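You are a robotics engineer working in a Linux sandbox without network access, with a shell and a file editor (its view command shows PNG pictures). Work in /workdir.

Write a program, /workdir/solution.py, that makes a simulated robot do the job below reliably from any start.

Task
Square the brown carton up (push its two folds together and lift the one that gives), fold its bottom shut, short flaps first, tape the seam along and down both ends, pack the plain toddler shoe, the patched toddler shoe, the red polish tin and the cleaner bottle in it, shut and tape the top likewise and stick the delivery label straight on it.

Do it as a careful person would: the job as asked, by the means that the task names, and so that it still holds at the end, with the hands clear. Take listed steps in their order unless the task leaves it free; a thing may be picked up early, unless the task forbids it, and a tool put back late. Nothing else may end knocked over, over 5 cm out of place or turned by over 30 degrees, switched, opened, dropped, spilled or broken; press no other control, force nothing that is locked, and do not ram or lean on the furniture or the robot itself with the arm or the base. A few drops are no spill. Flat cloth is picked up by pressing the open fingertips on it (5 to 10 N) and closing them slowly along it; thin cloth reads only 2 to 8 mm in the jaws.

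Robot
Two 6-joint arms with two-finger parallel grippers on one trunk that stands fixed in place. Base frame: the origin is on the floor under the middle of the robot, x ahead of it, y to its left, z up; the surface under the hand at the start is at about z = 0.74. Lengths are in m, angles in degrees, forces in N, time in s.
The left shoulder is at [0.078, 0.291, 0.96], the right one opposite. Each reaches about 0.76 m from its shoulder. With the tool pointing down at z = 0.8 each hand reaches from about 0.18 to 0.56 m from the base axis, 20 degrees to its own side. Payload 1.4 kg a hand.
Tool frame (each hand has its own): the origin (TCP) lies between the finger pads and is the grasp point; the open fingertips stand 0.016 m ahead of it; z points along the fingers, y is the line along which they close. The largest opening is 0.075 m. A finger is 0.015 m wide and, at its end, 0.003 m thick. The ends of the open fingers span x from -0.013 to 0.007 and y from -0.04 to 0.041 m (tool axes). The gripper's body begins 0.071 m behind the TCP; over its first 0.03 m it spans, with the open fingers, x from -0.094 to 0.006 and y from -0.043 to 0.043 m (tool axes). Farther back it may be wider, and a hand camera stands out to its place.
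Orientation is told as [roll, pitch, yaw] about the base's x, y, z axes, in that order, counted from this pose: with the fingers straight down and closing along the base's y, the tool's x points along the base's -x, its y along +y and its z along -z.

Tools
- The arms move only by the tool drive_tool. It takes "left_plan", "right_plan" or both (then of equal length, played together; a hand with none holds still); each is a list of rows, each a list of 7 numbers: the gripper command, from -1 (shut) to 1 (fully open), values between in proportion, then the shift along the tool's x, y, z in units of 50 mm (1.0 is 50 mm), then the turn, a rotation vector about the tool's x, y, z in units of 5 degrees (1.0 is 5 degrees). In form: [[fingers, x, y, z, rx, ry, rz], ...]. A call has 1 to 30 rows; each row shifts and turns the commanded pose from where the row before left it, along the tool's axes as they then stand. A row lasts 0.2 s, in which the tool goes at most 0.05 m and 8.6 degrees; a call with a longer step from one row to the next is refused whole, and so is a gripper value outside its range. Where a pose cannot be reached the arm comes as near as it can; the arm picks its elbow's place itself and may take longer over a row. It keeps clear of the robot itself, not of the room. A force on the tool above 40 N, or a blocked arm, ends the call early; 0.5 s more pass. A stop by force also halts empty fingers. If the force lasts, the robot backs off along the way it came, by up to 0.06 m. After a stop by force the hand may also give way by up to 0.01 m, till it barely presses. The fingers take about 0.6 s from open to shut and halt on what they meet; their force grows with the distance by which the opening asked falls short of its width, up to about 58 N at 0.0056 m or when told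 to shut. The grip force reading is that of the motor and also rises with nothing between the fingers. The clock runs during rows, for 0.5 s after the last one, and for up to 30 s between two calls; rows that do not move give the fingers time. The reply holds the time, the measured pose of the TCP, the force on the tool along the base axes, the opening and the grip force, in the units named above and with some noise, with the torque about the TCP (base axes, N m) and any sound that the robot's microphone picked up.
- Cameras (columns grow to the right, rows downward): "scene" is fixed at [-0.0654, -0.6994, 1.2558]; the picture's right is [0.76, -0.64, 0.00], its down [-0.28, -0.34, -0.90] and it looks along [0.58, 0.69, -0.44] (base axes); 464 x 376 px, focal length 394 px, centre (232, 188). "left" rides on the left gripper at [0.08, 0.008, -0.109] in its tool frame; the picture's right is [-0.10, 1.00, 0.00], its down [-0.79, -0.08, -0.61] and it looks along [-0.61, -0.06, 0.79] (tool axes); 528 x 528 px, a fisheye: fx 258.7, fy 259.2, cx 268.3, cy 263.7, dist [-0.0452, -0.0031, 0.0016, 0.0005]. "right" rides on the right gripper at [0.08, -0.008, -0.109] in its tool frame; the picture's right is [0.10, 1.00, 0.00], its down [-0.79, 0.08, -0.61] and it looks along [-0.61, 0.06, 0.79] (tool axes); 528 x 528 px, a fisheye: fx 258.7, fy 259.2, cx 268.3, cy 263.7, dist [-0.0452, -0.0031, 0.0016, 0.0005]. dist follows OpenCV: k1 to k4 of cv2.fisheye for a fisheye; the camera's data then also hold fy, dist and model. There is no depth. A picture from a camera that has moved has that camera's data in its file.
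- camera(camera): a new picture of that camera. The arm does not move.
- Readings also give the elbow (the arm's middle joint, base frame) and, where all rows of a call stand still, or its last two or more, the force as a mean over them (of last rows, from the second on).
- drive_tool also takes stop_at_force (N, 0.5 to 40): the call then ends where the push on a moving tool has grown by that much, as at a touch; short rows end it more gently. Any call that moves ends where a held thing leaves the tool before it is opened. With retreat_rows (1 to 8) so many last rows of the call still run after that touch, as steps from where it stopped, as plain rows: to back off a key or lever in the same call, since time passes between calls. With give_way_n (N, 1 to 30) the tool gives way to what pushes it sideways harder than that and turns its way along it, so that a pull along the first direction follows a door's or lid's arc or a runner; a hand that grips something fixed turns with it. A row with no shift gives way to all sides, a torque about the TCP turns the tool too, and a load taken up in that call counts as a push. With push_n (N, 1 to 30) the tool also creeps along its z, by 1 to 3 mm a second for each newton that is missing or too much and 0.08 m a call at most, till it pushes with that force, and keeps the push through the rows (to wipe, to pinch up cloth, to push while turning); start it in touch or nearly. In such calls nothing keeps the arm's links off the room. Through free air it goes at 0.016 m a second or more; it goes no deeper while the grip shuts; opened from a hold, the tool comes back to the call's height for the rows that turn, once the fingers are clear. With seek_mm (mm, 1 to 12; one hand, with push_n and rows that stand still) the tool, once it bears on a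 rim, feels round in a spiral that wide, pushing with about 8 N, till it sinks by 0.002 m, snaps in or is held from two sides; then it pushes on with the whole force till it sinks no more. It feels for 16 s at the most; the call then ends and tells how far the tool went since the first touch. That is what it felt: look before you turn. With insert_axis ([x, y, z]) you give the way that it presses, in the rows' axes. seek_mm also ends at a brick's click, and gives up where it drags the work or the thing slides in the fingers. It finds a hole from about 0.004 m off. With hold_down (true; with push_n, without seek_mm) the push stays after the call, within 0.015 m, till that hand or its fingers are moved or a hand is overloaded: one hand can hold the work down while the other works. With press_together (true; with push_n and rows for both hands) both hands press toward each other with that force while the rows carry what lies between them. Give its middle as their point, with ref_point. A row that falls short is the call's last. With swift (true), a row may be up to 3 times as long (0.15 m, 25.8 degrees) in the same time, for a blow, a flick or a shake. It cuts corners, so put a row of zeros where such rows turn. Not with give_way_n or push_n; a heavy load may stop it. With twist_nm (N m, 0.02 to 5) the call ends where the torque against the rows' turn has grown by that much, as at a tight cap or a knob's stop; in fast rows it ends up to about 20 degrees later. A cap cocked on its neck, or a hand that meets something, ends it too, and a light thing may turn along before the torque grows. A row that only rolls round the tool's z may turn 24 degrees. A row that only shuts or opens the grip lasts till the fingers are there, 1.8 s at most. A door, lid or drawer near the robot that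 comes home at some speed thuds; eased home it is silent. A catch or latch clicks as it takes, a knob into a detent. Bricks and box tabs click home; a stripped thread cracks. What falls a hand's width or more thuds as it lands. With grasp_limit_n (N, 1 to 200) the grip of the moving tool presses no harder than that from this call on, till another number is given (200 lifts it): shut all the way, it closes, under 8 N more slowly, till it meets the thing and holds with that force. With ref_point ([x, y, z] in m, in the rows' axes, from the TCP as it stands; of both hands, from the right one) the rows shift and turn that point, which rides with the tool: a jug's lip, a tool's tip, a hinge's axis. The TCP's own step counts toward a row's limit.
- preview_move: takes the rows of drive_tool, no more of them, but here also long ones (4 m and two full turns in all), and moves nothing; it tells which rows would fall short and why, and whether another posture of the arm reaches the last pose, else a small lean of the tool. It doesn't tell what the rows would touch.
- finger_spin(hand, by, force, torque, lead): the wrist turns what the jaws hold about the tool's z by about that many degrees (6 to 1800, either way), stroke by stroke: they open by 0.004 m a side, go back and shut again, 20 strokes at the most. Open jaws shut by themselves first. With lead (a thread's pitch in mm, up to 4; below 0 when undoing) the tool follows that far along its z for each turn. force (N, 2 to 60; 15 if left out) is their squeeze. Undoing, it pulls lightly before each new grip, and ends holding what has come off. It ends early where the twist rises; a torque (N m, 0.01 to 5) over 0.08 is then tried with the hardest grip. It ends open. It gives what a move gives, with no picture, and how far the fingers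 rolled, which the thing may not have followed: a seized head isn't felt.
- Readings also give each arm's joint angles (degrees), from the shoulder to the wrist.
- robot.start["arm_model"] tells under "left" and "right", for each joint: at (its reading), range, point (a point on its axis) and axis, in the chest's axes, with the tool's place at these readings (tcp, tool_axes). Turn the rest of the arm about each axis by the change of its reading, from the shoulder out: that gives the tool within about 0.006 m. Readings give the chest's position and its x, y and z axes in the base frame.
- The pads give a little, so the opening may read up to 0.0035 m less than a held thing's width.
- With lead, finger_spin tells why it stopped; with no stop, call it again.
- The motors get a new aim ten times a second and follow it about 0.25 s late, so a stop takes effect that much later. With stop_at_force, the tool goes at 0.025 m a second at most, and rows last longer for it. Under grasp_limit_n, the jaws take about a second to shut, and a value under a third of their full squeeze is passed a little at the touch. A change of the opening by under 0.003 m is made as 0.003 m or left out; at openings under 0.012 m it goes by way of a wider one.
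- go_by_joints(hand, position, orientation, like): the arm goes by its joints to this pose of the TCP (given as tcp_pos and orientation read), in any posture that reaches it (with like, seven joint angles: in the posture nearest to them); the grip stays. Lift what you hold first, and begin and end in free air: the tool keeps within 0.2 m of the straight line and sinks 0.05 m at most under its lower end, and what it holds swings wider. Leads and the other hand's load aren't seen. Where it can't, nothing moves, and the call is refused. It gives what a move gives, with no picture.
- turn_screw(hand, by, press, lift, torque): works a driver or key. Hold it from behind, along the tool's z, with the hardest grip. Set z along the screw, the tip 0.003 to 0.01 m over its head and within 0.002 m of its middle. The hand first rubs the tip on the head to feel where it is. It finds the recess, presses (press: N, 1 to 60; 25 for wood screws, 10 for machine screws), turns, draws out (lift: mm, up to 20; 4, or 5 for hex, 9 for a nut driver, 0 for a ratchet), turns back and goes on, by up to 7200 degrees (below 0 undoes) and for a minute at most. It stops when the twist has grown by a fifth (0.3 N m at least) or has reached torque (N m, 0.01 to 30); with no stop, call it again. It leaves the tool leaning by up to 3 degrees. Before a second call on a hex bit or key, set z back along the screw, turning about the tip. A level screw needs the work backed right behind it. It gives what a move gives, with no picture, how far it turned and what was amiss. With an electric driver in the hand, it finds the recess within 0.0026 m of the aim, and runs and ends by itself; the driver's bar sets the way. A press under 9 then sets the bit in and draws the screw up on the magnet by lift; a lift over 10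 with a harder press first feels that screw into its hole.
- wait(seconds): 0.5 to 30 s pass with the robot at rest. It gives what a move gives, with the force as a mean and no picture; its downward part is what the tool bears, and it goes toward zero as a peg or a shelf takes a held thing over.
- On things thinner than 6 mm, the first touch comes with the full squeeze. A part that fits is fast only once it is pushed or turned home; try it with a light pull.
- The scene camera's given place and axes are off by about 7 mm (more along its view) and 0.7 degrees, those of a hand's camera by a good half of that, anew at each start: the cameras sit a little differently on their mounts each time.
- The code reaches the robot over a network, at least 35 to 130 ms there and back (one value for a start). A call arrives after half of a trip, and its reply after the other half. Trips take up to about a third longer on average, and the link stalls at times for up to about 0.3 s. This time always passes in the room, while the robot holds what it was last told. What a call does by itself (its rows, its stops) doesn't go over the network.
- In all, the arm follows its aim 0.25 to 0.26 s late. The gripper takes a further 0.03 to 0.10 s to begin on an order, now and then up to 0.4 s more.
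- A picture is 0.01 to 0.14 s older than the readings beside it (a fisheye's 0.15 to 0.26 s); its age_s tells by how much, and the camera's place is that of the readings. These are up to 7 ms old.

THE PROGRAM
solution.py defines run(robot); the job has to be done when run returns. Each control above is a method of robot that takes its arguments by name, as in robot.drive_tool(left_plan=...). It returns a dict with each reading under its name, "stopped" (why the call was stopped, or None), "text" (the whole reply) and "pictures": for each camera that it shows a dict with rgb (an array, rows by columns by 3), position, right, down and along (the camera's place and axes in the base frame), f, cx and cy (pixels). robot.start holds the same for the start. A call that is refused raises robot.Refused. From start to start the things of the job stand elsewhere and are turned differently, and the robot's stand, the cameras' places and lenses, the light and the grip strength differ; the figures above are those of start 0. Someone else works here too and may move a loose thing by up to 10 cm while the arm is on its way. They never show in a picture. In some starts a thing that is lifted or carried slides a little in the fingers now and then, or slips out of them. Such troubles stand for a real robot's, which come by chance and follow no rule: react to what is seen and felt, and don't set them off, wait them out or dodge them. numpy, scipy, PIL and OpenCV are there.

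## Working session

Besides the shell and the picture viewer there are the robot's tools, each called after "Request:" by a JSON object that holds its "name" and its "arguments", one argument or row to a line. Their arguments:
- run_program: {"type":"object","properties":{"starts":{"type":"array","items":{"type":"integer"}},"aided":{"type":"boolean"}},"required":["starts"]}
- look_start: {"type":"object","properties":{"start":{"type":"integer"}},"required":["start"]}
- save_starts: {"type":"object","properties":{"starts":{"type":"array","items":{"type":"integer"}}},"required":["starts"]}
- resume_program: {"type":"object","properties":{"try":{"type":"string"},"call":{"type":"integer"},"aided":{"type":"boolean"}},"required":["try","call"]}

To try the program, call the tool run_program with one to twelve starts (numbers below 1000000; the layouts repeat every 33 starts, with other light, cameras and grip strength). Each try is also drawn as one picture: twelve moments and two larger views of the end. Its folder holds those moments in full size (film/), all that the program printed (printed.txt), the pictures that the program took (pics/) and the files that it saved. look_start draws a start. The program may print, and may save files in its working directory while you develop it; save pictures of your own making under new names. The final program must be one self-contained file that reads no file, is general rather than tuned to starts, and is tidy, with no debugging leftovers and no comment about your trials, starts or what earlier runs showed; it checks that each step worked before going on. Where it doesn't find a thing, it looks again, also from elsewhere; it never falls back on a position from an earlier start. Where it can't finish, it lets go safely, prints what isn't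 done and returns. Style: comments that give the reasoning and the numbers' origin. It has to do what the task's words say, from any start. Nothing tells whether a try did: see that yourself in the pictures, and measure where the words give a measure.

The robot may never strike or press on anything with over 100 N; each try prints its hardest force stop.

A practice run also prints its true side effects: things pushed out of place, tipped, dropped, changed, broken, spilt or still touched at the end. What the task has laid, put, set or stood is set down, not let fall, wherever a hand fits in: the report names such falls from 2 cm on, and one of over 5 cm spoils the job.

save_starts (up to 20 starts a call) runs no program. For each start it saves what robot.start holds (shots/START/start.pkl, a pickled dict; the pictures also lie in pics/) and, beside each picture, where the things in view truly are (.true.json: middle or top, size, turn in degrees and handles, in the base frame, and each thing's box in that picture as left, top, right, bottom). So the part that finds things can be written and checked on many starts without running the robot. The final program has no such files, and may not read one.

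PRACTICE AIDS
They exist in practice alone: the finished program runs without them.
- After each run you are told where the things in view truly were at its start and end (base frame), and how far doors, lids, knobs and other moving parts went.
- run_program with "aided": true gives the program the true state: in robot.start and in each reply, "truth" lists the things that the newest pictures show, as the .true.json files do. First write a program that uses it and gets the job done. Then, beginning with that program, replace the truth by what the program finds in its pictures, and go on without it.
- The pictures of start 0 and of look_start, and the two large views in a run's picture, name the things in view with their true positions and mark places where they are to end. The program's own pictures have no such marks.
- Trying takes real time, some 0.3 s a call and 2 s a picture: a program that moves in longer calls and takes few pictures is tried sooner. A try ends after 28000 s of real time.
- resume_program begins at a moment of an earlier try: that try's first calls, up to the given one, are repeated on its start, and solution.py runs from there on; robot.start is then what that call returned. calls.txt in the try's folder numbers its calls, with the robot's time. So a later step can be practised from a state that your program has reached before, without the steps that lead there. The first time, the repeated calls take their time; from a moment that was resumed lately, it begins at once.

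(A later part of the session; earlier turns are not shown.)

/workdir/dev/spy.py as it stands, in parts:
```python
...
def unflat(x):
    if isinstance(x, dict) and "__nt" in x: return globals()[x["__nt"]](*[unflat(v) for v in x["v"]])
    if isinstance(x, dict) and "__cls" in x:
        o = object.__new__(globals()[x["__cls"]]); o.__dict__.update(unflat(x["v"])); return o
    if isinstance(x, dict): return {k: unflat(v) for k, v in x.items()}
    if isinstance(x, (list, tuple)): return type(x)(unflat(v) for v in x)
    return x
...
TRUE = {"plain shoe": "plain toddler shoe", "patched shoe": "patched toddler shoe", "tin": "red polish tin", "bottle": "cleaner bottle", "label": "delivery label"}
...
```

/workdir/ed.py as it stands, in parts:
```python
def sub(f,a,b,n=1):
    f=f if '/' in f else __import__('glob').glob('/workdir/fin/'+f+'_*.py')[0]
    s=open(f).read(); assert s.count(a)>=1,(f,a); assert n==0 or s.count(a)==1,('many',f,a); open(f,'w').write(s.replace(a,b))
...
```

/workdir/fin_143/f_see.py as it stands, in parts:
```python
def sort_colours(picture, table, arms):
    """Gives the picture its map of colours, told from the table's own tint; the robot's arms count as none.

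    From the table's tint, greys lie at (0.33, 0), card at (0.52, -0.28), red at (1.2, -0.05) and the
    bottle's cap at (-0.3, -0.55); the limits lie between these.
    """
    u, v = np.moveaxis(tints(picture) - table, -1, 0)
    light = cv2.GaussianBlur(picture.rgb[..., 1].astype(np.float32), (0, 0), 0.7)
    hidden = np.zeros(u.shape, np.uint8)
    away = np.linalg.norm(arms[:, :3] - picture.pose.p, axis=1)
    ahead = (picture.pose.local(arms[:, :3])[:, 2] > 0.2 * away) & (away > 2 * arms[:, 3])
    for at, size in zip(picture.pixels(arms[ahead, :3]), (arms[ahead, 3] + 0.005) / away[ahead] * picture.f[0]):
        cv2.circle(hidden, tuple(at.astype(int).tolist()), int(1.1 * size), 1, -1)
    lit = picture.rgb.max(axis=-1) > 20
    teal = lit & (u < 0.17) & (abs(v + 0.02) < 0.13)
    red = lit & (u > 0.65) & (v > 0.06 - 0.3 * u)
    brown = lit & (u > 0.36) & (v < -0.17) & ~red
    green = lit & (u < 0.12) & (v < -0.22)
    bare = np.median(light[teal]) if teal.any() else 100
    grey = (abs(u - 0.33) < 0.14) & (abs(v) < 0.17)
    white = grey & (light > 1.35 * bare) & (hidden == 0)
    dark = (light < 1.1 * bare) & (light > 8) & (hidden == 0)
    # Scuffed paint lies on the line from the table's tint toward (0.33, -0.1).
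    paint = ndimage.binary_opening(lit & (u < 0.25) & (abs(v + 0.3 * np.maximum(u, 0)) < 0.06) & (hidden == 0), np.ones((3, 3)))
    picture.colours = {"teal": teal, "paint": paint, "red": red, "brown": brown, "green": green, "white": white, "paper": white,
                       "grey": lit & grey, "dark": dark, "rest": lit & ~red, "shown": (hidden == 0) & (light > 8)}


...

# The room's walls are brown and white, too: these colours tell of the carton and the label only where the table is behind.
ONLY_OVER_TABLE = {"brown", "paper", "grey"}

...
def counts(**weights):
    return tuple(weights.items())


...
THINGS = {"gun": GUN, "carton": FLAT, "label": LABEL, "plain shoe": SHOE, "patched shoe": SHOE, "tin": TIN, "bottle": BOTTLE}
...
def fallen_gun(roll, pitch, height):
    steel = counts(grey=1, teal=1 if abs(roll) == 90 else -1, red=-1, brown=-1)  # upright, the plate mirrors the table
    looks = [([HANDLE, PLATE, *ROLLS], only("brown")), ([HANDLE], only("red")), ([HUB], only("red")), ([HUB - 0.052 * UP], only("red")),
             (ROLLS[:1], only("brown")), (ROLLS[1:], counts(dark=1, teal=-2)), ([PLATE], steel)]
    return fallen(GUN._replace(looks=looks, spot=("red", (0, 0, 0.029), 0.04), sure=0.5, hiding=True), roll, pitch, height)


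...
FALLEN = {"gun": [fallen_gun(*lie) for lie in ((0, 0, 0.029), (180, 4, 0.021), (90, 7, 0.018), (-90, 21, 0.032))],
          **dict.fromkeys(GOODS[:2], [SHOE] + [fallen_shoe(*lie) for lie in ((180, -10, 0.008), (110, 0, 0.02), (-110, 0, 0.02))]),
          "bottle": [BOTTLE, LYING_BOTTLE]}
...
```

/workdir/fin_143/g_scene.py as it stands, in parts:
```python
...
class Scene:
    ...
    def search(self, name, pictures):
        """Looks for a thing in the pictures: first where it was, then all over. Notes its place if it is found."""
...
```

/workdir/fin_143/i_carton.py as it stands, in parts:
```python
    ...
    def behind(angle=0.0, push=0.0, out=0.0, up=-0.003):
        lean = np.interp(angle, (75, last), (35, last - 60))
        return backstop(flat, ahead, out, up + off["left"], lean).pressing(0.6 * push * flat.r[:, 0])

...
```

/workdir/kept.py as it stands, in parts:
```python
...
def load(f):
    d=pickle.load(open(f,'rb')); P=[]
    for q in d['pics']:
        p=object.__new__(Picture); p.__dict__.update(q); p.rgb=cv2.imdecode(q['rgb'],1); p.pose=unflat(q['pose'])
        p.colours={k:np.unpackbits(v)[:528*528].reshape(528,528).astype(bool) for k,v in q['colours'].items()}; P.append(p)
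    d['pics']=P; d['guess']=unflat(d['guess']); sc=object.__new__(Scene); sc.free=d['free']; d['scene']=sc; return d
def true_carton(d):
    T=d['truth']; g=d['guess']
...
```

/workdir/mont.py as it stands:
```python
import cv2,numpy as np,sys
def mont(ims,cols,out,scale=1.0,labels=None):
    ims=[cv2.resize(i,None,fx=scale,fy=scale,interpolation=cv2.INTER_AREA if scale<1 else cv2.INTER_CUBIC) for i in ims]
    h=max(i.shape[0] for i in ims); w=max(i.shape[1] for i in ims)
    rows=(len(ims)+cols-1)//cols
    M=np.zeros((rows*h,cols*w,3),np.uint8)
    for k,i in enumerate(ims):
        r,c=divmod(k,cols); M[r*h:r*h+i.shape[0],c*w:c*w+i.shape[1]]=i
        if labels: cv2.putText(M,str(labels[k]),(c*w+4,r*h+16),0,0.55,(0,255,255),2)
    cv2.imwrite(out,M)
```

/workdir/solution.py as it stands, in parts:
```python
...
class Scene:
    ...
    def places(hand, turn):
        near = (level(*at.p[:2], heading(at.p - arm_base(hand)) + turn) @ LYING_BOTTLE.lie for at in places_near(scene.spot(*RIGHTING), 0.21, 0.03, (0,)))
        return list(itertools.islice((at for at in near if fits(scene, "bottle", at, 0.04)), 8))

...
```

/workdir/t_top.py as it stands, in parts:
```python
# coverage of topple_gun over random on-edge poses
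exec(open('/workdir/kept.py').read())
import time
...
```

View /workdir/v/m1.png

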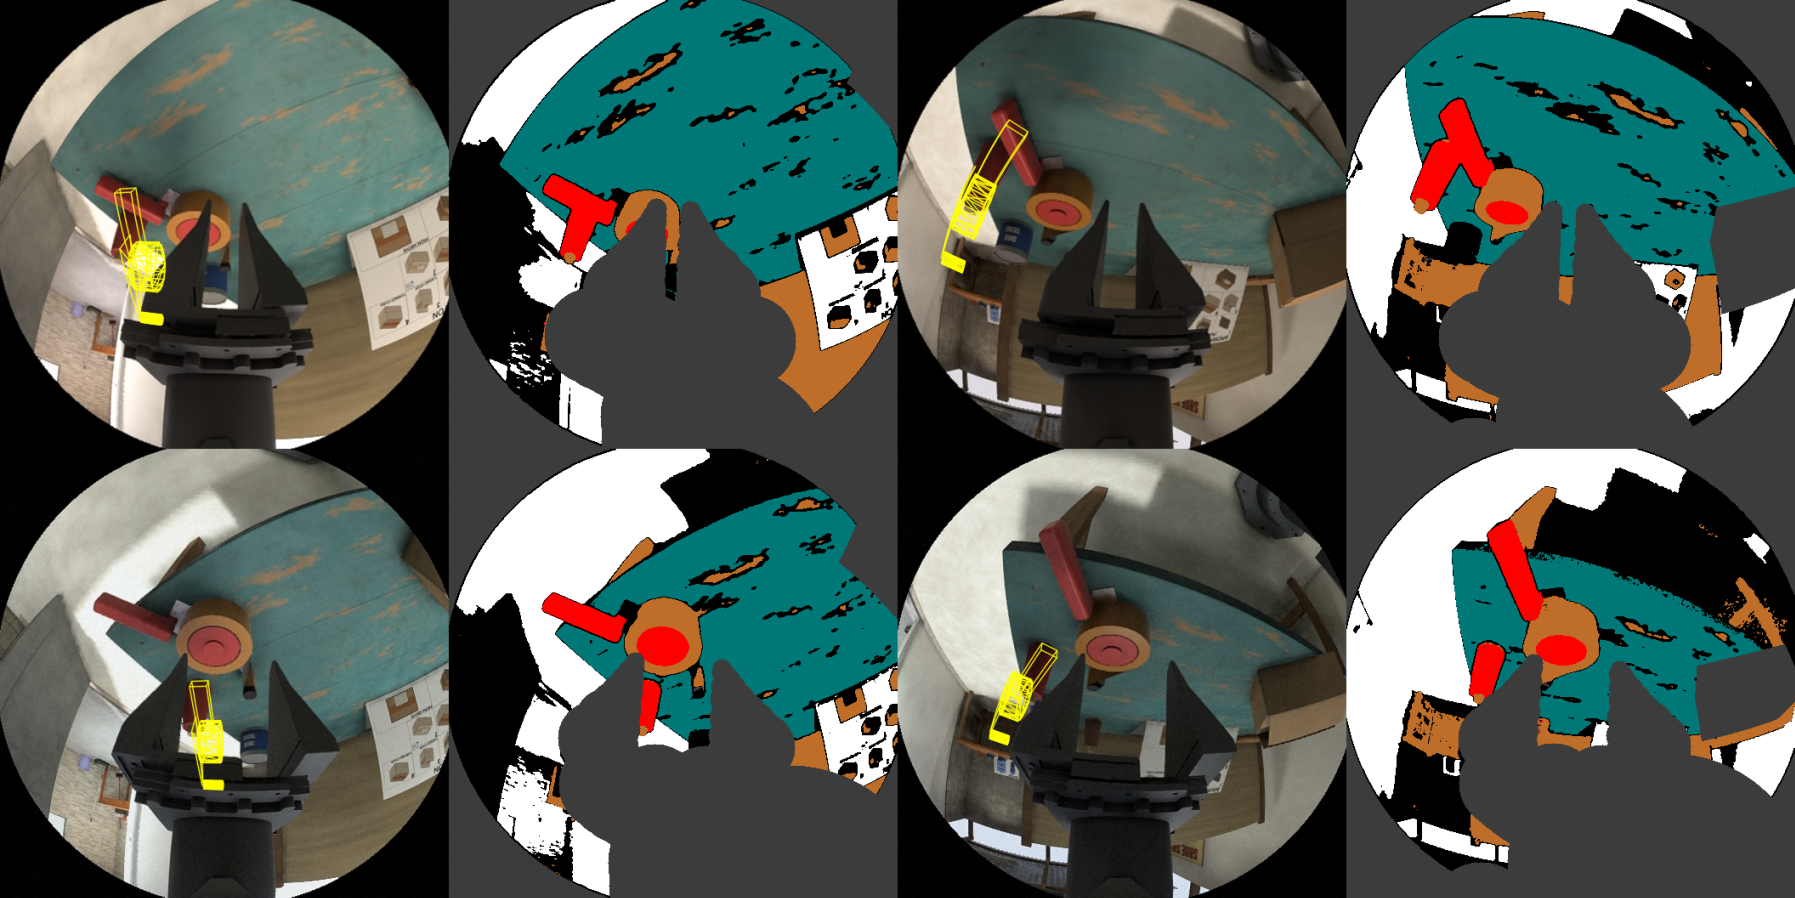

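```bash
cd /workdir && cat > t_gun4.py <<'E'
# t_gun4.py [list]: the search for a fallen thing on all saved fits with two or more pictures
from kept import *
import kept, time, json
name=sys.argv[1]; TRUE={'gun':'red tape gun','plain shoe':'plain toddler shoe','patched shoe':'patched toddler shoe'}
lst='/tmp/list_%s.json'%name
if not os.path.exists(lst):
    L=[]
    for f in sorted(glob.glob('runs/1[0-9][0-9]_*/fit_*%s.pkl'%name)):
        if 'held' in f or 'packed' in f or os.path.getsize(f)<150000: continue
        d=pickle.load(open(f,'rb'))
        if len(d['pics'])>=2 and 'grey' in d['pics'][0]['colours']: L.append(f)
    json.dump(L,open(lst,'w'))
L=json.load(open(lst)); print(len(L))
out=[]
kept.log=lambda *a: out.append(a)
kept.compare=lambda n,x: np.round(x,3) if x is not None else None
k,m=(int(sys.argv[2]),int(sys.argv[3])) if len(sys.argv)>3 else (0,1)
for f in L[k::m]:
    run=os.path.dirname(f); n=int(f.split('fit_')[1].split('_')[0]); d=load(f); nm=d['name']
    try:
        S=pickle.load(open(run+'/states.pkl','rb')); blob=S[max(k for k in S if k<=n)][2]
    except Exception as e: print(f,'no state'); continue
    def fresh():
        scene=unflat(pickle.loads(zlib.decompress(blob))); scene.places[nm]=d['guess']; scene.dropped.add(nm); scene.shapes=dict(THINGS); return scene
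    T=d['truth'].get(TRUE[nm]); ALL=kept.FALLEN[nm]; qs=[]
    for sh in ALL:
        kept.FALLEN[nm]=[sh]; sc=fresh(); sc.search(nm,d['pics']); qs.append((float(out[-1][3][1:]),out[-1][2]))
    kept.FALLEN[nm]=ALL; i=int(np.argmax([q for q,_ in qs]))
    print(f[5:],len(d['pics']),T and (T['centre'][:2],T['yaw'],T.get('tilt')),'->',i,qs[i][1],[q for q,_ in qs],flush=True)
E
python3 t_gun4.py gun 0 1000 ; (python3 t_gun4.py gun 0 2 > /tmp/g0.txt & python3 t_gun4.py gun 1 2 > /tmp/g1.txt; wait); cat /tmp/g0.txt /tmp/g1.txt | sort > /tmp/g_before.txt; cat /tmp/g_before.txt
```

```text
85
110_start9/fit_294_gun.pkl 2 ([0.411, -0.583], 24.0, 175) -> 1 [ 0.311 -0.599 22.5  ] [0.0, 0.78, 0.0, 0.19]
110_start9/fit_294_gun.pkl 2 ([0.411, -0.583], 24.0, 175) -> 1 [ 0.311 -0.599 22.5  ] [0.0, 0.78, 0.0, 0.19]
110_start9/fit_321_gun.pkl 2 ([0.42, -0.56], 24.0, 0) -> 0 [ 0.336 -0.611 25.   ] [0.78, 0.05, -0.14, 0.38]
112_start9/fit_282_gun.pkl 2 ([0.698, -0.294], 121.0, 0) -> 0 [  0.748  -0.358 120.   ] [0.87, 0.27, 0.0, 0.47]
112_start9/fit_293_gun.pkl 2 ([0.595, -0.37], 125.0, 0) -> 0 [  0.653  -0.428 126.875] [0.72, -0.0, 0.13, 0.28]
112_start9/fit_348_gun.pkl 2 None -> 1 [  0.904  -0.528 140.   ] [0.0, 0.06, 0.06, 0.0]
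112_start9/fit_351_gun.pkl 3 None -> 1 [  0.939  -0.535 138.125] [0.05, 0.43, 0.01, 0.0]
112_start9/fit_370_gun.pkl 2 ([0.816, -0.482], 131.0, 90) -> 3 [  0.801  -0.487 233.125] [0.39, 0.31, 0.11, 0.42]
112_start9/fit_380_gun.pkl 2 ([0.825, -0.516], 141.0, 90) -> 3 [  0.846  -0.533 219.375] [0.38, 0.28, 0.24, 0.49]
112_start9/fit_383_gun.pkl 3 None -> 3 [  0.844  -0.532 220.   ] [0.27, 0.23, 0.0, 0.5]
112_start9/fit_386_gun.pkl 4 None -> 3 [  0.844  -0.532 220.   ] [0.29, 0.23, 0.0, 0.5]
112_start9/fit_389_gun.pkl 5 None -> 3 [  0.848  -0.536 218.75 ] [0.29, 0.23, 0.0, 0.41]
112_start9/fit_417_gun.pkl 2 ([0.825, -0.516], 141.0, 90) -> 3 [  0.829  -0.526 230.   ] [0.45, 0.28, 0.19, 0.52]
112_start9/fit_420_gun.pkl 3 None -> 3 [  0.92   -0.528 160.   ] [0.27, 0.46, 0.12, 0.7]
112_start9/fit_423_gun.pkl 4 None -> 3 [  0.92   -0.528 160.   ] [0.27, 0.46, 0.12, 0.7]
112_start9/fit_476_gun.pkl 2 ([0.825, -0.516], 141.0, 90) -> 3 [  0.909  -0.552 150.312] [0.54, 0.45, 0.12, 0.99]
112_start9/fit_498_gun.pkl 2 ([0.825, -0.516], 141.0, 90) -> 3 [  0.907  -0.552 150.   ] [0.34, 0.32, 0.28, 1.01]
112_start9/fit_551_gun.pkl 2 ([0.825, -0.516], 141.0, 90) -> 3 [  0.908  -0.553 150.   ] [0.49, 0.35, 0.19, 1.02]
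117_start85/fit_878_gun.pkl 2 None -> 0 [ 0.227 -0.721 36.672] [0.85, 0.18, 0.15, 0.38]
126_start1008/fit_683_gun.pkl 2 None -> 0 [ 0.343 -0.665 37.5  ] [0.76, 0.0, 0.0, 0.19]
131_start200/fit_597_gun.pkl 2 ([0.645, -0.382], -162.0, 90) -> 3 [  0.737  -0.354 250.   ] [0.04, 0.0, -0.0, 0.2]
131_start200/fit_609_gun.pkl 2 ([0.659, -0.415], -151.0, 90) -> 3 [  0.722  -0.34  220.   ] [0.4, 0.0, 0.0, 0.86]
131_start200/fit_619_gun.pkl 2 ([0.679, -0.44], -140.0, 90) -> 3 [  0.732  -0.363 230.   ] [0.0, 0.0, 0.0, 0.8]
131_start200/fit_622_gun.pkl 3 None -> 3 [  0.735  -0.365 228.75 ] [-0.0, 0.0, -0.0, 0.79]
131_start200/fit_625_gun.pkl 4 None -> 3 [  0.744  -0.376 222.5  ] [-0.0, 0.04, 0.14, 0.65]
132_start200/fit_610_gun.pkl 2 ([0.648, -0.385], -168.0, 90) -> 3 [  0.736  -0.365 190.312] [0.14, -0.0, 0.01, 0.96]
132_start200/fit_621_gun.pkl 2 ([0.651, -0.445], -143.0, 90) -> 3 [   0.727   -0.309 -107.5  ] [0.0, 0.24, 0.28, 0.29]
132_start200/fit_624_gun.pkl 3 None -> 3 [  0.716  -0.381 220.   ] [0.0, 0.0, 0.28, 0.91]
132_start200/fit_627_gun.pkl 4 ([0.651, -0.445], -143.0, 90) -> 3 [  0.716  -0.381 220.312] [0.0, 0.0, 0.34, 0.91]
132_start200/fit_630_gun.pkl 5 ([0.651, -0.445], -143.0, 90) -> 3 [  0.715  -0.382 220.   ] [0.0, 0.0, 0.4, 0.94]
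133_start200/fit_610_gun.pkl 2 ([0.648, -0.385], -168.0, 90) -> 3 [  0.737  -0.365 190.   ] [0.14, -0.0, 0.01, 0.94]
133_start200/fit_621_gun.pkl 2 ([0.646, -0.38], -163.0, 90) -> 3 [  0.644  -0.428 240.   ] [0.0, 0.0, 0.21, 0.25]
133_start200/fit_624_gun.pkl 3 ([0.646, -0.38], -163.0, 90) -> 2 [ 0.427 -0.745 20.   ] [0.0, 0.0, 0.28, 0.21]
133_start200/fit_627_gun.pkl 4 ([0.646, -0.38], -163.0, 90) -> 3 [  0.731  -0.351 195.312] [0.0, 0.0, 0.28, 0.78]
133_start200/fit_630_gun.pkl 5 ([0.646, -0.38], -163.0, 90) -> 3 [  0.731  -0.351 195.312] [0.0, 0.0, 0.4, 0.78]
133_start200/fit_641_gun.pkl 2 ([0.651, -0.38], -166.0, 90) -> 3 [   0.734   -0.349 -164.688] [0.35, 0.0, 0.57, 0.9]
133_start200/fit_652_gun.pkl 2 ([0.656, -0.376], -171.0, 90) -> 3 [  0.745  -0.354 190.   ] [0.38, 0.22, 0.56, 0.82]
133_start200/fit_663_gun.pkl 2 ([0.659, -0.374], -174.0, 90) -> 3 [  0.618  -0.394 277.5  ] [0.0, 0.0, -0.0, 0.16]
133_start200/fit_666_gun.pkl 3 ([0.659, -0.374], -174.0, 90) -> 3 [  0.745  -0.347 190.   ] [0.0, 0.0, 0.06, 0.79]
133_start200/fit_677_gun.pkl 2 ([0.661, -0.372], -177.0, 90) -> 3 [  0.629  -0.401 275.   ] [0.0, 0.0, -0.0, 0.18]
133_start200/fit_680_gun.pkl 3 ([0.661, -0.372], -177.0, 90) -> 3 [  0.637  -0.401 265.   ] [0.0, 0.0, 0.07, 0.12]
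133_start200/fit_683_gun.pkl 4 ([0.661, -0.372], -177.0, 90) -> 3 [  0.63   -0.401 273.75 ] [0.0, 0.0, 0.07, 0.16]
133_start200/fit_686_gun.pkl 5 ([0.661, -0.372], -177.0, 90) -> 3 [   0.746   -0.359 -176.25 ] [0.0, 0.0, 0.09, 0.74]
134_start200/fit_610_gun.pkl 2 ([0.647, -0.383], -167.0, 90) -> 3 [  0.736  -0.366 190.   ] [0.11, -0.0, -0.01, 0.92]
134_start200/fit_624_gun.pkl 2 ([0.657, -0.454], -162.0, 176) -> 1 [  0.751  -0.454 190.   ] [0.0, 0.78, 0.58, 0.42]
134_start200/fit_635_gun.pkl 2 ([0.519, -0.431], -164.0, 176) -> 1 [  0.61   -0.422 193.125] [0.0, 0.65, 0.0, 0.29]
134_start200/fit_661_gun.pkl 2 ([0.394, -0.569], 26.0, 0) -> 0 [ 0.321 -0.622 27.188] [0.8, 0.4, 0.3, 0.28]
135_start200/fit_1019_gun.pkl 2 ([0.559, -0.482], -172.0, 176) -> 1 [  0.646  -0.502 180.625] [0.0, 1.12, 0.0, 0.31]
135_start200/fit_1022_gun.pkl 3 ([0.559, -0.482], -172.0, 176) -> 1 [  0.644  -0.504 180.   ] [-0.0, 1.1, 0.0, 0.33]
135_start200/fit_1025_gun.pkl 4 ([0.559, -0.482], -172.0, 176) -> 1 [  0.645  -0.503 180.   ] [-0.09, 1.1, 0.1, 0.32]
135_start200/fit_1028_gun.pkl 5 ([0.559, -0.482], -172.0, 176) -> 1 [  0.652  -0.496 180.   ] [0.0, 0.89, -0.47, 0.29]
135_start200/fit_1069_gun.pkl 2 ([0.559, -0.482], -172.0, 176) -> 1 [  0.646  -0.503 180.312] [0.0, 1.12, 0.0, 0.32]
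135_start200/fit_1072_gun.pkl 3 ([0.559, -0.482], -172.0, 176) -> 1 [  0.647  -0.48  187.5  ] [-0.0, 1.05, 0.0, 0.42]
135_start200/fit_1075_gun.pkl 4 ([0.559, -0.482], -172.0, 176) -> 1 [  0.646  -0.481 187.5  ] [-0.0, 1.04, 0.0, 0.32]
135_start200/fit_1078_gun.pkl 5 ([0.559, -0.482], -172.0, 176) -> 1 [  0.651  -0.497 180.   ] [-0.0, 0.92, -0.5, 0.34]
135_start200/fit_1119_gun.pkl 2 ([0.559, -0.482], -172.0, 176) -> 1 [  0.646  -0.502 180.625] [0.0, 1.16, 0.0, 0.31]
135_start200/fit_1122_gun.pkl 3 ([0.559, -0.482], -172.0, 176) -> 1 [  0.645  -0.502 180.938] [0.0, 1.15, 0.54, 0.33]
135_start200/fit_1125_gun.pkl 4 ([0.559, -0.482], -172.0, 176) -> 1 [  0.645  -0.499 181.875] [0.0, 1.19, 0.51, 0.32]
135_start200/fit_1128_gun.pkl 5 ([0.559, -0.482], -172.0, 176) -> 1 [  0.651  -0.497 180.   ] [-0.02, 0.93, -0.48, 0.3]
135_start200/fit_723_gun.pkl 2 ([0.554, -0.471], -171.0, 176) -> 1 [  0.644  -0.488 181.25 ] [-0.0, 0.68, 0.23, 0.41]
135_start200/fit_727_gun.pkl 3 ([0.556, -0.473], -171.0, 176) -> 1 [  0.644  -0.464 189.375] [0.47, 0.74, 0.23, 0.41]
135_start200/fit_730_gun.pkl 4 None -> 1 [  0.644  -0.464 189.375] [0.47, 0.74, 0.23, 0.41]
135_start200/fit_733_gun.pkl 5 ([0.557, -0.478], -171.0, 174) -> 1 [  0.644  -0.464 189.375] [0.01, 0.74, 0.23, 0.39]
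135_start200/fit_869_gun.pkl 2 ([0.559, -0.482], -172.0, 176) -> 1 [  0.646  -0.482 186.875] [0.0, 1.02, 0.0, 0.41]
135_start200/fit_872_gun.pkl 3 ([0.559, -0.482], -172.0, 176) -> 1 [  0.647  -0.483 186.25 ] [-0.0, 1.03, 0.19, 0.41]
135_start200/fit_875_gun.pkl 4 ([0.559, -0.482], -172.0, 176) -> 1 [  0.647  -0.483 186.875] [-0.1, 1.01, 0.0, 0.42]
135_start200/fit_878_gun.pkl 5 ([0.559, -0.482], -172.0, 176) -> 1 [  0.647  -0.482 186.562] [0.0, 0.87, 0.0, 0.53]
135_start200/fit_919_gun.pkl 2 ([0.559, -0.482], -172.0, 176) -> 1 [  0.646  -0.503 180.   ] [0.0, 1.1, 0.31, 0.3]
135_start200/fit_922_gun.pkl 3 ([0.559, -0.482], -172.0, 176) -> 1 [  0.645  -0.499 181.562] [-0.0, 1.15, 0.13, 0.31]
135_start200/fit_925_gun.pkl 4 ([0.559, -0.482], -172.0, 176) -> 1 [  0.646  -0.501 180.938] [-0.07, 1.12, 0.0, 0.32]
135_start200/fit_928_gun.pkl 5 ([0.559, -0.482], -172.0, 176) -> 1 [  0.654  -0.496 180.   ] [0.0, 0.9, -0.0, 0.49]
135_start200/fit_969_gun.pkl 2 ([0.559, -0.482], -172.0, 176) -> 1 [  0.645  -0.501 180.938] [0.0, 1.09, 0.0, 0.41]
135_start200/fit_972_gun.pkl 3 ([0.559, -0.482], -172.0, 176) -> 1 [  0.646  -0.483 186.875] [-0.0, 1.03, 0.0, 0.42]
135_start200/fit_975_gun.pkl 4 ([0.559, -0.482], -172.0, 176) -> 1 [  0.646  -0.5   181.25 ] [-0.0, 1.12, 0.0, 0.32]
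135_start200/fit_978_gun.pkl 5 ([0.559, -0.482], -172.0, 176) -> 1 [  0.646  -0.481 187.188] [-0.0, 0.85, -0.0, 0.28]
136_start1008/fit_238_gun.pkl 2 ([0.59, -0.54], 112.0, 90) -> 3 [  0.638  -0.61  120.   ] [0.29, -0.01, 0.41, 0.51]
136_start1008/fit_252_gun.pkl 2 ([0.534, -0.581], 116.0, 174) -> 1 [  0.538  -0.675 110.   ] [0.0, 0.77, 0.25, 0.14]
136_start1008/fit_263_gun.pkl 2 ([0.5, -0.523], 115.0, 176) -> 1 [  0.508  -0.616 111.25 ] [-0.0, 0.73, 0.13, 0.12]
136_start1008/fit_290_gun.pkl 2 ([0.4, -0.613], 25.0, 0) -> 0 [ 0.318 -0.669 25.   ] [0.78, 0.15, 0.0, 0.19]
143_start214/fit_762_gun.pkl 2 ([0.623, -0.447], 127.0, 176) -> 1 [  0.669  -0.523 128.882] [0.0, 0.75, 0.0, 0.14]
143_start214/fit_773_gun.pkl 2 ([0.527, -0.424], 127.0, 176) -> 1 [  0.566  -0.503 125.   ] [0.0, 0.79, -0.0, 0.12]
143_start214/fit_799_gun.pkl 2 ([0.391, -0.617], 26.0, 0) -> 3 [  0.559  -0.72  332.188] [0.86, 0.0, 0.0, 1.05]
143_start214/fit_818_gun.pkl 2 ([0.391, -0.617], 26.0, 0) -> 0 [ 0.318 -0.671 27.188] [0.76, 0.0, -0.07, 0.71]
143_start218/fit_340_gun.pkl 2 ([0.508, -0.716], 19.0, 0) -> 3 [  0.447  -0.804 327.5  ] [0.86, 0.28, 0.0, 1.36]
143_start218/fit_359_gun.pkl 2 ([0.508, -0.716], 19.0, 0) -> 0 [ 0.415 -0.767 18.75 ] [0.8, 0.0, 0.0, 0.51]
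143_start218/fit_369_gun.pkl 2 ([0.475, -0.686], 19.0, 0) -> 0 [ 0.381 -0.735 19.375] [0.77, -0.0, 0.26, 0.38]
85
85
```

```bash
cd /workdir && cat ed.py | head -20; grep -n '"grey"\|grey=\|"rest"\|rest=' fin/*.py | cut -c1-170
python3 - <<'E'
from ed import *
sub('f','''"grey": lit & grey, "dark": dark,''','''"grey": lit & grey, "steel": lit & grey, "dark": dark,''')
sub('f','''# The room's walls are brown and white, too: these colours tell of the carton and the label only where the table is behind.
ONLY_OVER_TABLE = {"brown", "paper", "grey"}''','''# The room is brown, white and grey, too: these colours tell of a thing only where the table is behind.
ONLY_OVER_TABLE = {"brown", "paper", "steel"}''')
sub('f','steel = counts(grey=1, teal','steel = counts(steel=1, teal')
E
python3 - <<'E'
s=open('/workdir/kept.py').read()
s=s.replace("P.append(p)\n","P.append(p)\n        if 'grey' in p.colours: p.colours.setdefault('steel',p.colours['grey'])\n")
open('/workdir/kept.py','w').write(s)
E
(python3 t_gun4.py gun 0 2 > /tmp/g0.txt & python3 t_gun4.py gun 1 2 > /tmp/g1.txt; wait); cat /tmp/g0.txt /tmp/g1.txt | sort > /tmp/g_A.txt; paste -d'\n' /tmp/g_before.txt /tmp/g_A.txt | grep -v "^135_start200/fit_\(1[01]\|[89]\)" | awk 'NR%2{a=$0;next}{split(a,x,"->");split($0,y,"->"); print x[1] "->" x[2] " || " y[2]}' | cut -c1-210
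```

```text
def sub(f,a,b,n=1):
    f=f if '/' in f else __import__('glob').glob('/workdir/fin/'+f+'_*.py')[0]
    s=open(f).read(); assert s.count(a)>=1,(f,a); assert n==0 or s.count(a)==1,('many',f,a); open(f,'w').write(s.replace(a,b))
def cut(f,a,b,new):
    """replace from the start of a up to (not including) b"""
    f=f if '/' in f else __import__('glob').glob('/workdir/fin/'+f+'_*.py')[0]
    s=open(f).read(); assert s.count(a)==1,(f,a,s.count(a)); i=s.index(a); j=s.index(b,i+1) if b else len(s); open(f,'w').write(s[:i]+new+s[j:])
fin/d_rig.py:110:    def move(self, speed=0.15, spin=35.0, rest=0, **named):
fin/f_see.py:28:                       "grey": lit & grey, "dark": dark, "rest": lit & ~red, "shown": (hidden == 0) & (light > 8)}
fin/f_see.py:40:ONLY_OVER_TABLE = {"brown", "paper", "grey"}
fin/f_see.py:172:    return counts(**{"teal": -1, "red": -1, "brown": -1, "grey": -1, colour: 1})
fin/f_see.py:176:    steel = counts(grey=1, teal=1 if abs(roll) == 90 else -1, red=-1, brown=-1)  # upright, the plate mirrors the table
fin/f_see.py:184:    looks = [SHOE.looks[0], ([SOLE], only("brown")), ([np.vstack([SOLE, welt])], only("grey")), ([np.vstack([welt, UPPER])], only("red"))]
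fin/h_goods.py:107:    rig.move(speed=0.05, rest=1, **{hand: [clear_of(pose), pose]})
fin/h_goods.py:144:    rig.move(speed=0.03, rest=2, **{hand: pose.shifted(0.004 * ("shoe" in name) * UP)})  # a shoe sags in the pinch
fin/h_goods.py:237:    rig.move(speed=0.03, rest=2, **{hand: pose})
fin/h_goods.py:319:        rig.move(speed=0.03, rest=1, right=way[-1])
fin/i_carton.py:86:    rig.move(speed=0.04, rest=1, right=poses[1])
fin/i_carton.py:150:    rig.move(speed=0.06, rest=2, right=up[1:])
fin/i_carton.py:156:    rig.move(speed=0.03, rest=2, right=down[-1])
fin/i_carton.py:158:    rig.move(speed=0.06, rest=2, right=down[-2::-1])
fin/i_carton.py:251:        rig.move(speed=0.04, rest=2, **{h: [finger(h, at, 0, 2.5 * ahead[h] - 6 * UP) for at in way[1:]] for h in HANDS})
fin/i_carton.py:262:    rig.move(speed=0.012, rest=1, **{hand: start.shifted(-0.016 * UP)})
fin/i_carton.py:264:    rig.move(speed=0.05, rest=1, **{hand: start})
fin/i_carton.py:303:        rig.move(speed=0.035, rest=3, right=[finger(*step) for step in steps], left=[behind(*step) for step in steps])
fin/i_carton.py:318:        rig.move(speed=0.025, rest=1, right=[on_edge(2, 0, 0.006), on_edge(2, 0, -0.018)])
fin/i_carton.py:339:    rig.move(speed=0.04, rest=2, right=[on_corner(angle, 1.5) for angle in np.linspace(last, 135, 4)] + [on_corner(139, 3)])
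fin/i_carton.py:389:    rig.move(speed=0.08, spin=25, rest=1, right=way[1:-2])
fin/i_carton.py:392:    rig.move(speed=0.06, spin=25, rest=1, right=way[-2:])
fin/i_carton.py:466:    rig.move(speed=0.03, rest=2, **{h: [pad(h, way[0], ahead[h], 0, push) for push in (0, 8)] for h in HANDS})
fin/i_carton.py:469:    rig.move(speed=0.05, spin=25, rest=2, **{h: [pad(h, at, ahead[h], 0, 8) for at in way[1:]] for h in HANDS})
fin/j_seal.py:30:    rig.move(speed=0.03, rest=5, **{h: [finger(h, how[h], -0.025), finger(h, how[h], 0), finger(h, how[h], 0.02, 0, 2)] for h in HANDS})
fin/j_seal.py:57:        rig.move(speed=speed, rest=2, **{h: [finger(h, skew[h], *step) for step in steps] for h in HANDS})
fin/j_seal.py:135:        rig.move(speed=0.03, rest=1, **{h: finger(h, angle, push).shifted(keep_lead * lead[h]) for h in HANDS})
fin/j_seal.py:148:    rig.move(speed=0.04, rest=2, left=holding(box, top, 0, 16))
fin/j_seal.py:171:        return view.score([([hub], counts(red=2, rest=-1)), ([ring], counts(red=-1))]) / max(view.score([([hub], counts(red=1, rest=1))]), 1)
fin/j_seal.py:204:        rig.move(speed=0.025, spin=15, rest=1, right=[gun(*step) for step in steps])
fin/j_seal.py:344:    rig.move(speed=0.03, rest=2, left=laid(goal @ slipped.inverse(), how)[1:])
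110_start9/fit_294_gun.pkl 2 ([0.411, -0.583], 24.0, 175) -> 1 [ 0.311 -0.599 22.5  ] [0.0, 0.78, 0.0, 0.19] ||  1 [ 0.311 -0.599 22.5  ] [0.0, 0.76, -0.14, 0.13]
110_start9/fit_321_gun.pkl 2 ([0.42, -0.56], 24.0, 0) -> 0 [ 0.336 -0.611 25.   ] [0.78, 0.05, -0.14, 0.38] ||  0 [  0.335  -0.608 383.75 ] [0.77, 0.01, -0.61, 0.33]
112_start9/fit_282_gun.pkl 2 ([0.698, -0.294], 121.0, 0) -> 0 [  0.748  -0.358 120.   ] [0.87, 0.27, 0.0, 0.47] ||  0 [  0.748  -0.358 120.   ] [0.86, 0.15, -0.0, 0.47]
112_start9/fit_293_gun.pkl 2 ([0.595, -0.37], 125.0, 0) -> 0 [  0.653  -0.428 126.875] [0.72, -0.0, 0.13, 0.28] ||  0 [  0.653  -0.428 126.875] [0.72, -0.0, 0.13, 0.31]
112_start9/fit_348_gun.pkl 2 None -> 1 [  0.904  -0.528 140.   ] [0.0, 0.06, 0.06, 0.0] ||  3 [  0.749  -0.461 200.   ] [-0.0, -0.0, 0.0, 0.23]
112_start9/fit_351_gun.pkl 3 None -> 1 [  0.939  -0.535 138.125] [0.05, 0.43, 0.01, 0.0] ||  1 [  0.932  -0.526 140.   ] [-0.0, 0.32, 0.0, 0.22]
112_start9/fit_370_gun.pkl 2 ([0.816, -0.482], 131.0, 90) -> 3 [  0.801  -0.487 233.125] [0.39, 0.31, 0.11, 0.42] ||  3 [  0.804  -0.481 237.5  ] [0.27, 0.26, 0.09, 0.37]
112_start9/fit_380_gun.pkl 2 ([0.825, -0.516], 141.0, 90) -> 3 [  0.846  -0.533 219.375] [0.38, 0.28, 0.24, 0.49] ||  3 [  0.838  -0.53  219.375] [0.35, 0.35, 0.24, 0.42]
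112_start9/fit_383_gun.pkl 3 None -> 3 [  0.844  -0.532 220.   ] [0.27, 0.23, 0.0, 0.5] ||  3 [  0.92   -0.441 189.375] [0.23, 0.21, 0.0, 0.7]
112_start9/fit_386_gun.pkl 4 None -> 3 [  0.844  -0.532 220.   ] [0.29, 0.23, 0.0, 0.5] ||  3 [  0.92   -0.441 189.375] [0.24, 0.21, 0.0, 0.7]
112_start9/fit_389_gun.pkl 5 None -> 3 [  0.848  -0.536 218.75 ] [0.29, 0.23, 0.0, 0.41] ||  3 [  0.92   -0.441 189.375] [0.24, 0.21, 0.0, 0.7]
112_start9/fit_417_gun.pkl 2 ([0.825, -0.516], 141.0, 90) -> 3 [  0.829  -0.526 230.   ] [0.45, 0.28, 0.19, 0.52] ||  3 [  0.827  -0.522 230.   ] [0.33, 0.23, 0.14, 0.44]
112_start9/fit_420_gun.pkl 3 None -> 3 [  0.92   -0.528 160.   ] [0.27, 0.46, 0.12, 0.7] ||  3 [  0.919  -0.526 160.   ] [0.17, 0.36, 0.04, 0.76]
112_start9/fit_423_gun.pkl 4 None -> 3 [  0.92   -0.528 160.   ] [0.27, 0.46, 0.12, 0.7] ||  3 [  0.919  -0.526 160.   ] [0.17, 0.36, 0.04, 0.76]
112_start9/fit_476_gun.pkl 2 ([0.825, -0.516], 141.0, 90) -> 3 [  0.909  -0.552 150.312] [0.54, 0.45, 0.12, 0.99] ||  3 [  0.909  -0.552 150.312] [0.46, 0.36, 0.11, 0.98]
112_start9/fit_498_gun.pkl 2 ([0.825, -0.516], 141.0, 90) -> 3 [  0.907  -0.552 150.   ] [0.34, 0.32, 0.28, 1.01] ||  3 [  0.907  -0.552 150.   ] [0.27, 0.29, 0.24, 0.99]
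112_start9/fit_551_gun.pkl 2 ([0.825, -0.516], 141.0, 90) -> 3 [  0.908  -0.553 150.   ] [0.49, 0.35, 0.19, 1.02] ||  3 [  0.908  -0.553 150.   ] [0.43, 0.34, 0.14, 1.0]
117_start85/fit_878_gun.pkl 2 None -> 0 [ 0.227 -0.721 36.672] [0.85, 0.18, 0.15, 0.38] ||  0 [ 0.228 -0.721 36.875] [0.84, 0.26, 0.12, 0.36]
126_start1008/fit_683_gun.pkl 2 None -> 0 [ 0.343 -0.665 37.5  ] [0.76, 0.0, 0.0, 0.19] ||  0 [ 0.343 -0.665 37.5  ] [0.76, 0.0, 0.16, 0.49]
131_start200/fit_597_gun.pkl 2 ([0.645, -0.382], -162.0, 90) -> 3 [  0.737  -0.354 250.   ] [0.04, 0.0, -0.0, 0.2] ||  3 [   0.743   -0.386 -117.5  ] [0.0, -0.0, -0.0, 0.19]
131_start200/fit_609_gun.pkl 2 ([0.659, -0.415], -151.0, 90) -> 3 [  0.722  -0.34  220.   ] [0.4, 0.0, 0.0, 0.86] ||  3 [  0.738  -0.391 200.312] [-0.05, 0.0, -0.01, 0.88]
131_start200/fit_619_gun.pkl 2 ([0.679, -0.44], -140.0, 90) -> 3 [  0.732  -0.363 230.   ] [0.0, 0.0, 0.0, 0.8] ||  3 [  0.747  -0.379 220.625] [0.0, -0.0, 0.0, 0.8]
131_start200/fit_622_gun.pkl 3 None -> 3 [  0.735  -0.365 228.75 ] [-0.0, 0.0, -0.0, 0.79] ||  3 [  0.748  -0.381 220.   ] [0.0, 0.0, 0.0, 0.78]
131_start200/fit_625_gun.pkl 4 None -> 3 [  0.744  -0.376 222.5  ] [-0.0, 0.04, 0.14, 0.65] ||  3 [  0.747  -0.38  220.625] [-0.0, -0.4, -0.0, 0.62]
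132_start200/fit_610_gun.pkl 2 ([0.648, -0.385], -168.0, 90) -> 3 [  0.736  -0.365 190.312] [0.14, -0.0, 0.01, 0.96] ||  3 [  0.736  -0.365 190.   ] [0.0, -0.0, -0.01, 0.96]
132_start200/fit_621_gun.pkl 2 ([0.651, -0.445], -143.0, 90) -> 3 [   0.727   -0.309 -107.5  ] [0.0, 0.24, 0.28, 0.29] ||  3 [  0.698  -0.358 230.   ] [-0.0, -0.0, 0.02, 0.74]
132_start200/fit_624_gun.pkl 3 None -> 3 [  0.716  -0.381 220.   ] [0.0, 0.0, 0.28, 0.91] ||  3 [  0.698  -0.358 230.   ] [-0.0, -0.0, 0.05, 0.74]
132_start200/fit_627_gun.pkl 4 ([0.651, -0.445], -143.0, 90) -> 3 [  0.716  -0.381 220.312] [0.0, 0.0, 0.34, 0.91] ||  3 [  0.716  -0.381 220.312] [-0.0, -0.0, 0.05, 0.9]
132_start200/fit_630_gun.pkl 5 ([0.651, -0.445], -143.0, 90) -> 3 [  0.715  -0.382 220.   ] [0.0, 0.0, 0.4, 0.94] ||  3 [  0.715  -0.382 220.   ] [-0.0, -0.0, -0.32, 0.93]
133_start200/fit_610_gun.pkl 2 ([0.648, -0.385], -168.0, 90) -> 3 [  0.737  -0.365 190.   ] [0.14, -0.0, 0.01, 0.94] ||  3 [  0.737  -0.365 190.   ] [-0.0, -0.0, -0.0, 0.94]
133_start200/fit_621_gun.pkl 2 ([0.646, -0.38], -163.0, 90) -> 3 [  0.644  -0.428 240.   ] [0.0, 0.0, 0.21, 0.25] ||  3 [  0.644  -0.428 240.   ] [0.0, -0.0, 0.07, 0.25]
133_start200/fit_624_gun.pkl 3 ([0.646, -0.38], -163.0, 90) -> 2 [ 0.427 -0.745 20.   ] [0.0, 0.0, 0.28, 0.21] ||  3 [  0.733  -0.356 193.75 ] [-0.0, -0.0, 0.0, 0.69]
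133_start200/fit_627_gun.pkl 4 ([0.646, -0.38], -163.0, 90) -> 3 [  0.731  -0.351 195.312] [0.0, 0.0, 0.28, 0.78] ||  3 [  0.733  -0.356 193.75 ] [-0.0, -0.0, 0.0, 0.69]
133_start200/fit_630_gun.pkl 5 ([0.646, -0.38], -163.0, 90) -> 3 [  0.731  -0.351 195.312] [0.0, 0.0, 0.4, 0.78] ||  3 [  0.733  -0.356 193.75 ] [0.1, -0.0, 0.0, 0.69]
133_start200/fit_641_gun.pkl 2 ([0.651, -0.38], -166.0, 90) -> 3 [   0.734   -0.349 -164.688] [0.35, 0.0, 0.57, 0.9] ||  3 [  0.738  -0.364 190.312] [-0.0, 0.0, 0.1, 0.86]
133_start200/fit_652_gun.pkl 2 ([0.656, -0.376], -171.0, 90) -> 3 [  0.745  -0.354 190.   ] [0.38, 0.22, 0.56, 0.82] ||  3 [  0.745  -0.354 190.   ] [0.0, 0.0, 0.2, 0.79]
133_start200/fit_663_gun.pkl 2 ([0.659, -0.374], -174.0, 90) -> 3 [  0.618  -0.394 277.5  ] [0.0, 0.0, -0.0, 0.16] ||  3 [  0.744  -0.348 190.   ] [-0.0, -0.0, -0.0, 0.79]
133_start200/fit_666_gun.pkl 3 ([0.659, -0.374], -174.0, 90) -> 3 [  0.745  -0.347 190.   ] [0.0, 0.0, 0.06, 0.79] ||  3 [  0.744  -0.348 190.   ] [-0.0, -0.79, 0.0, 0.75]
133_start200/fit_677_gun.pkl 2 ([0.661, -0.372], -177.0, 90) -> 3 [  0.629  -0.401 275.   ] [0.0, 0.0, -0.0, 0.18] ||  3 [  0.636  -0.405 247.5  ] [-0.0, -0.0, -0.0, 0.18]
133_start200/fit_680_gun.pkl 3 ([0.661, -0.372], -177.0, 90) -> 3 [  0.637  -0.401 265.   ] [0.0, 0.0, 0.07, 0.12] ||  3 [  0.636  -0.405 247.5  ] [-0.0, -0.0, 0.0, 0.18]
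133_start200/fit_683_gun.pkl 4 ([0.661, -0.372], -177.0, 90) -> 3 [  0.63   -0.401 273.75 ] [0.0, 0.0, 0.07, 0.16] ||  3 [  0.636  -0.405 247.5  ] [-0.0, -0.0, 0.0, 0.18]
133_start200/fit_686_gun.pkl 5 ([0.661, -0.372], -177.0, 90) -> 3 [   0.746   -0.359 -176.25 ] [0.0, 0.0, 0.09, 0.74] ||  3 [   0.748   -0.36  -176.25 ] [0.0, -0.0, 0.0, 0.73]
134_start200/fit_610_gun.pkl 2 ([0.647, -0.383], -167.0, 90) -> 3 [  0.736  -0.366 190.   ] [0.11, -0.0, -0.01, 0.92] ||  3 [  0.736  -0.366 190.   ] [0.0, -0.0, 0.46, 0.92]
134_start200/fit_624_gun.pkl 2 ([0.657, -0.454], -162.0, 176) -> 1 [  0.751  -0.454 190.   ] [0.0, 0.78, 0.58, 0.42] ||  1 [  0.751  -0.454 190.   ] [0.0, 0.78, 0.3, 0.42]
134_start200/fit_635_gun.pkl 2 ([0.519, -0.431], -164.0, 176) -> 1 [  0.61   -0.422 193.125] [0.0, 0.65, 0.0, 0.29] ||  1 [  0.61   -0.422 193.125] [0.0, 0.65, 0.0, 0.3]
134_start200/fit_661_gun.pkl 2 ([0.394, -0.569], 26.0, 0) -> 0 [ 0.321 -0.622 27.188] [0.8, 0.4, 0.3, 0.28] ||  0 [ 0.319 -0.617 25.   ] [0.79, 0.19, 0.0, 0.29]
135_start200/fit_723_gun.pkl 2 ([0.554, -0.471], -171.0, 176) -> 1 [  0.644  -0.488 181.25 ] [-0.0, 0.68, 0.23, 0.41] ||  1 [  0.644  -0.488 181.25 ] [-0.0, 0.68, 0.67, 0.42]
135_start200/fit_727_gun.pkl 3 ([0.556, -0.473], -171.0, 176) -> 1 [  0.644  -0.464 189.375] [0.47, 0.74, 0.23, 0.41] ||  1 [  0.644  -0.464 189.375] [0.01, 0.74, 0.13, 0.4]
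135_start200/fit_730_gun.pkl 4 None -> 1 [  0.644  -0.464 189.375] [0.47, 0.74, 0.23, 0.41] ||  1 [  0.644  -0.464 189.375] [0.01, 0.74, 0.13, 0.4]
135_start200/fit_733_gun.pkl 5 ([0.557, -0.478], -171.0, 174) -> 1 [  0.644  -0.464 189.375] [0.01, 0.74, 0.23, 0.39] ||  1 [  0.644  -0.464 189.375] [0.01, 0.74, 0.13, 0.4]
136_start1008/fit_238_gun.pkl 2 ([0.59, -0.54], 112.0, 90) -> 3 [  0.638  -0.61  120.   ] [0.29, -0.01, 0.41, 0.51] ||  3 [  0.616  -0.628 109.375] [0.29, -0.01, 0.43, 0.57]
136_start1008/fit_252_gun.pkl 2 ([0.534, -0.581], 116.0, 174) -> 1 [  0.538  -0.675 110.   ] [0.0, 0.77, 0.25, 0.14] ||  1 [  0.538  -0.675 110.   ] [-0.0, 0.77, -0.44, 0.11]
136_start1008/fit_263_gun.pkl 2 ([0.5, -0.523], 115.0, 176) -> 1 [  0.508  -0.616 111.25 ] [-0.0, 0.73, 0.13, 0.12] ||  1 [  0.508  -0.616 111.25 ] [-0.0, 0.73, -0.0, -0.13]
136_start1008/fit_290_gun.pkl 2 ([0.4, -0.613], 25.0, 0) -> 0 [ 0.318 -0.669 25.   ] [0.78, 0.15, 0.0, 0.19] ||  0 [ 0.319 -0.671 25.938] [0.78, 0.0, -0.43, 0.56]
143_start214/fit_762_gun.pkl 2 ([0.623, -0.447], 127.0, 176) -> 1 [  0.669  -0.523 128.882] [0.0, 0.75, 0.0, 0.14] ||  1 [  0.669  -0.523 128.882] [0.0, 0.75, -0.0, 0.14]
143_start214/fit_773_gun.pkl 2 ([0.527, -0.424], 127.0, 176) -> 1 [  0.566  -0.503 125.   ] [0.0, 0.79, -0.0, 0.12] ||  1 [  0.566  -0.503 125.   ] [-0.0, 0.79, -0.0, 0.12]
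143_start214/fit_799_gun.pkl 2 ([0.391, -0.617], 26.0, 0) -> 3 [  0.559  -0.72  332.188] [0.86, 0.0, 0.0, 1.05] ||  0 [ 0.317 -0.669 25.312] [0.88, -0.0, 0.21, 0.59]
143_start214/fit_818_gun.pkl 2 ([0.391, -0.617], 26.0, 0) -> 0 [ 0.318 -0.671 27.188] [0.76, 0.0, -0.07, 0.71] ||  3 [  0.429  -0.574 130.   ] [0.33, 0.0, -0.07, 0.34]
143_start218/fit_340_gun.pkl 2 ([0.508, -0.716], 19.0, 0) -> 3 [  0.447  -0.804 327.5  ] [0.86, 0.28, 0.0, 1.36] ||  0 [  0.413  -0.767 378.75 ] [0.86, 0.2, 0.19, 0.38]
143_start218/fit_359_gun.pkl 2 ([0.508, -0.716], 19.0, 0) -> 0 [ 0.415 -0.767 18.75 ] [0.8, 0.0, 0.0, 0.51] ||  0 [ 0.415 -0.767 18.75 ] [0.79, 0.1, 0.2, 0.5]
143_start218/fit_369_gun.pkl 2 ([0.475, -0.686], 19.0, 0) -> 0 [ 0.381 -0.735 19.375] [0.77, -0.0, 0.26, 0.38] ||  0 [ 0.381 -0.735 19.375] [0.77, -0.49, 0.25, 0.24]
85-> || 
85-> || 
```

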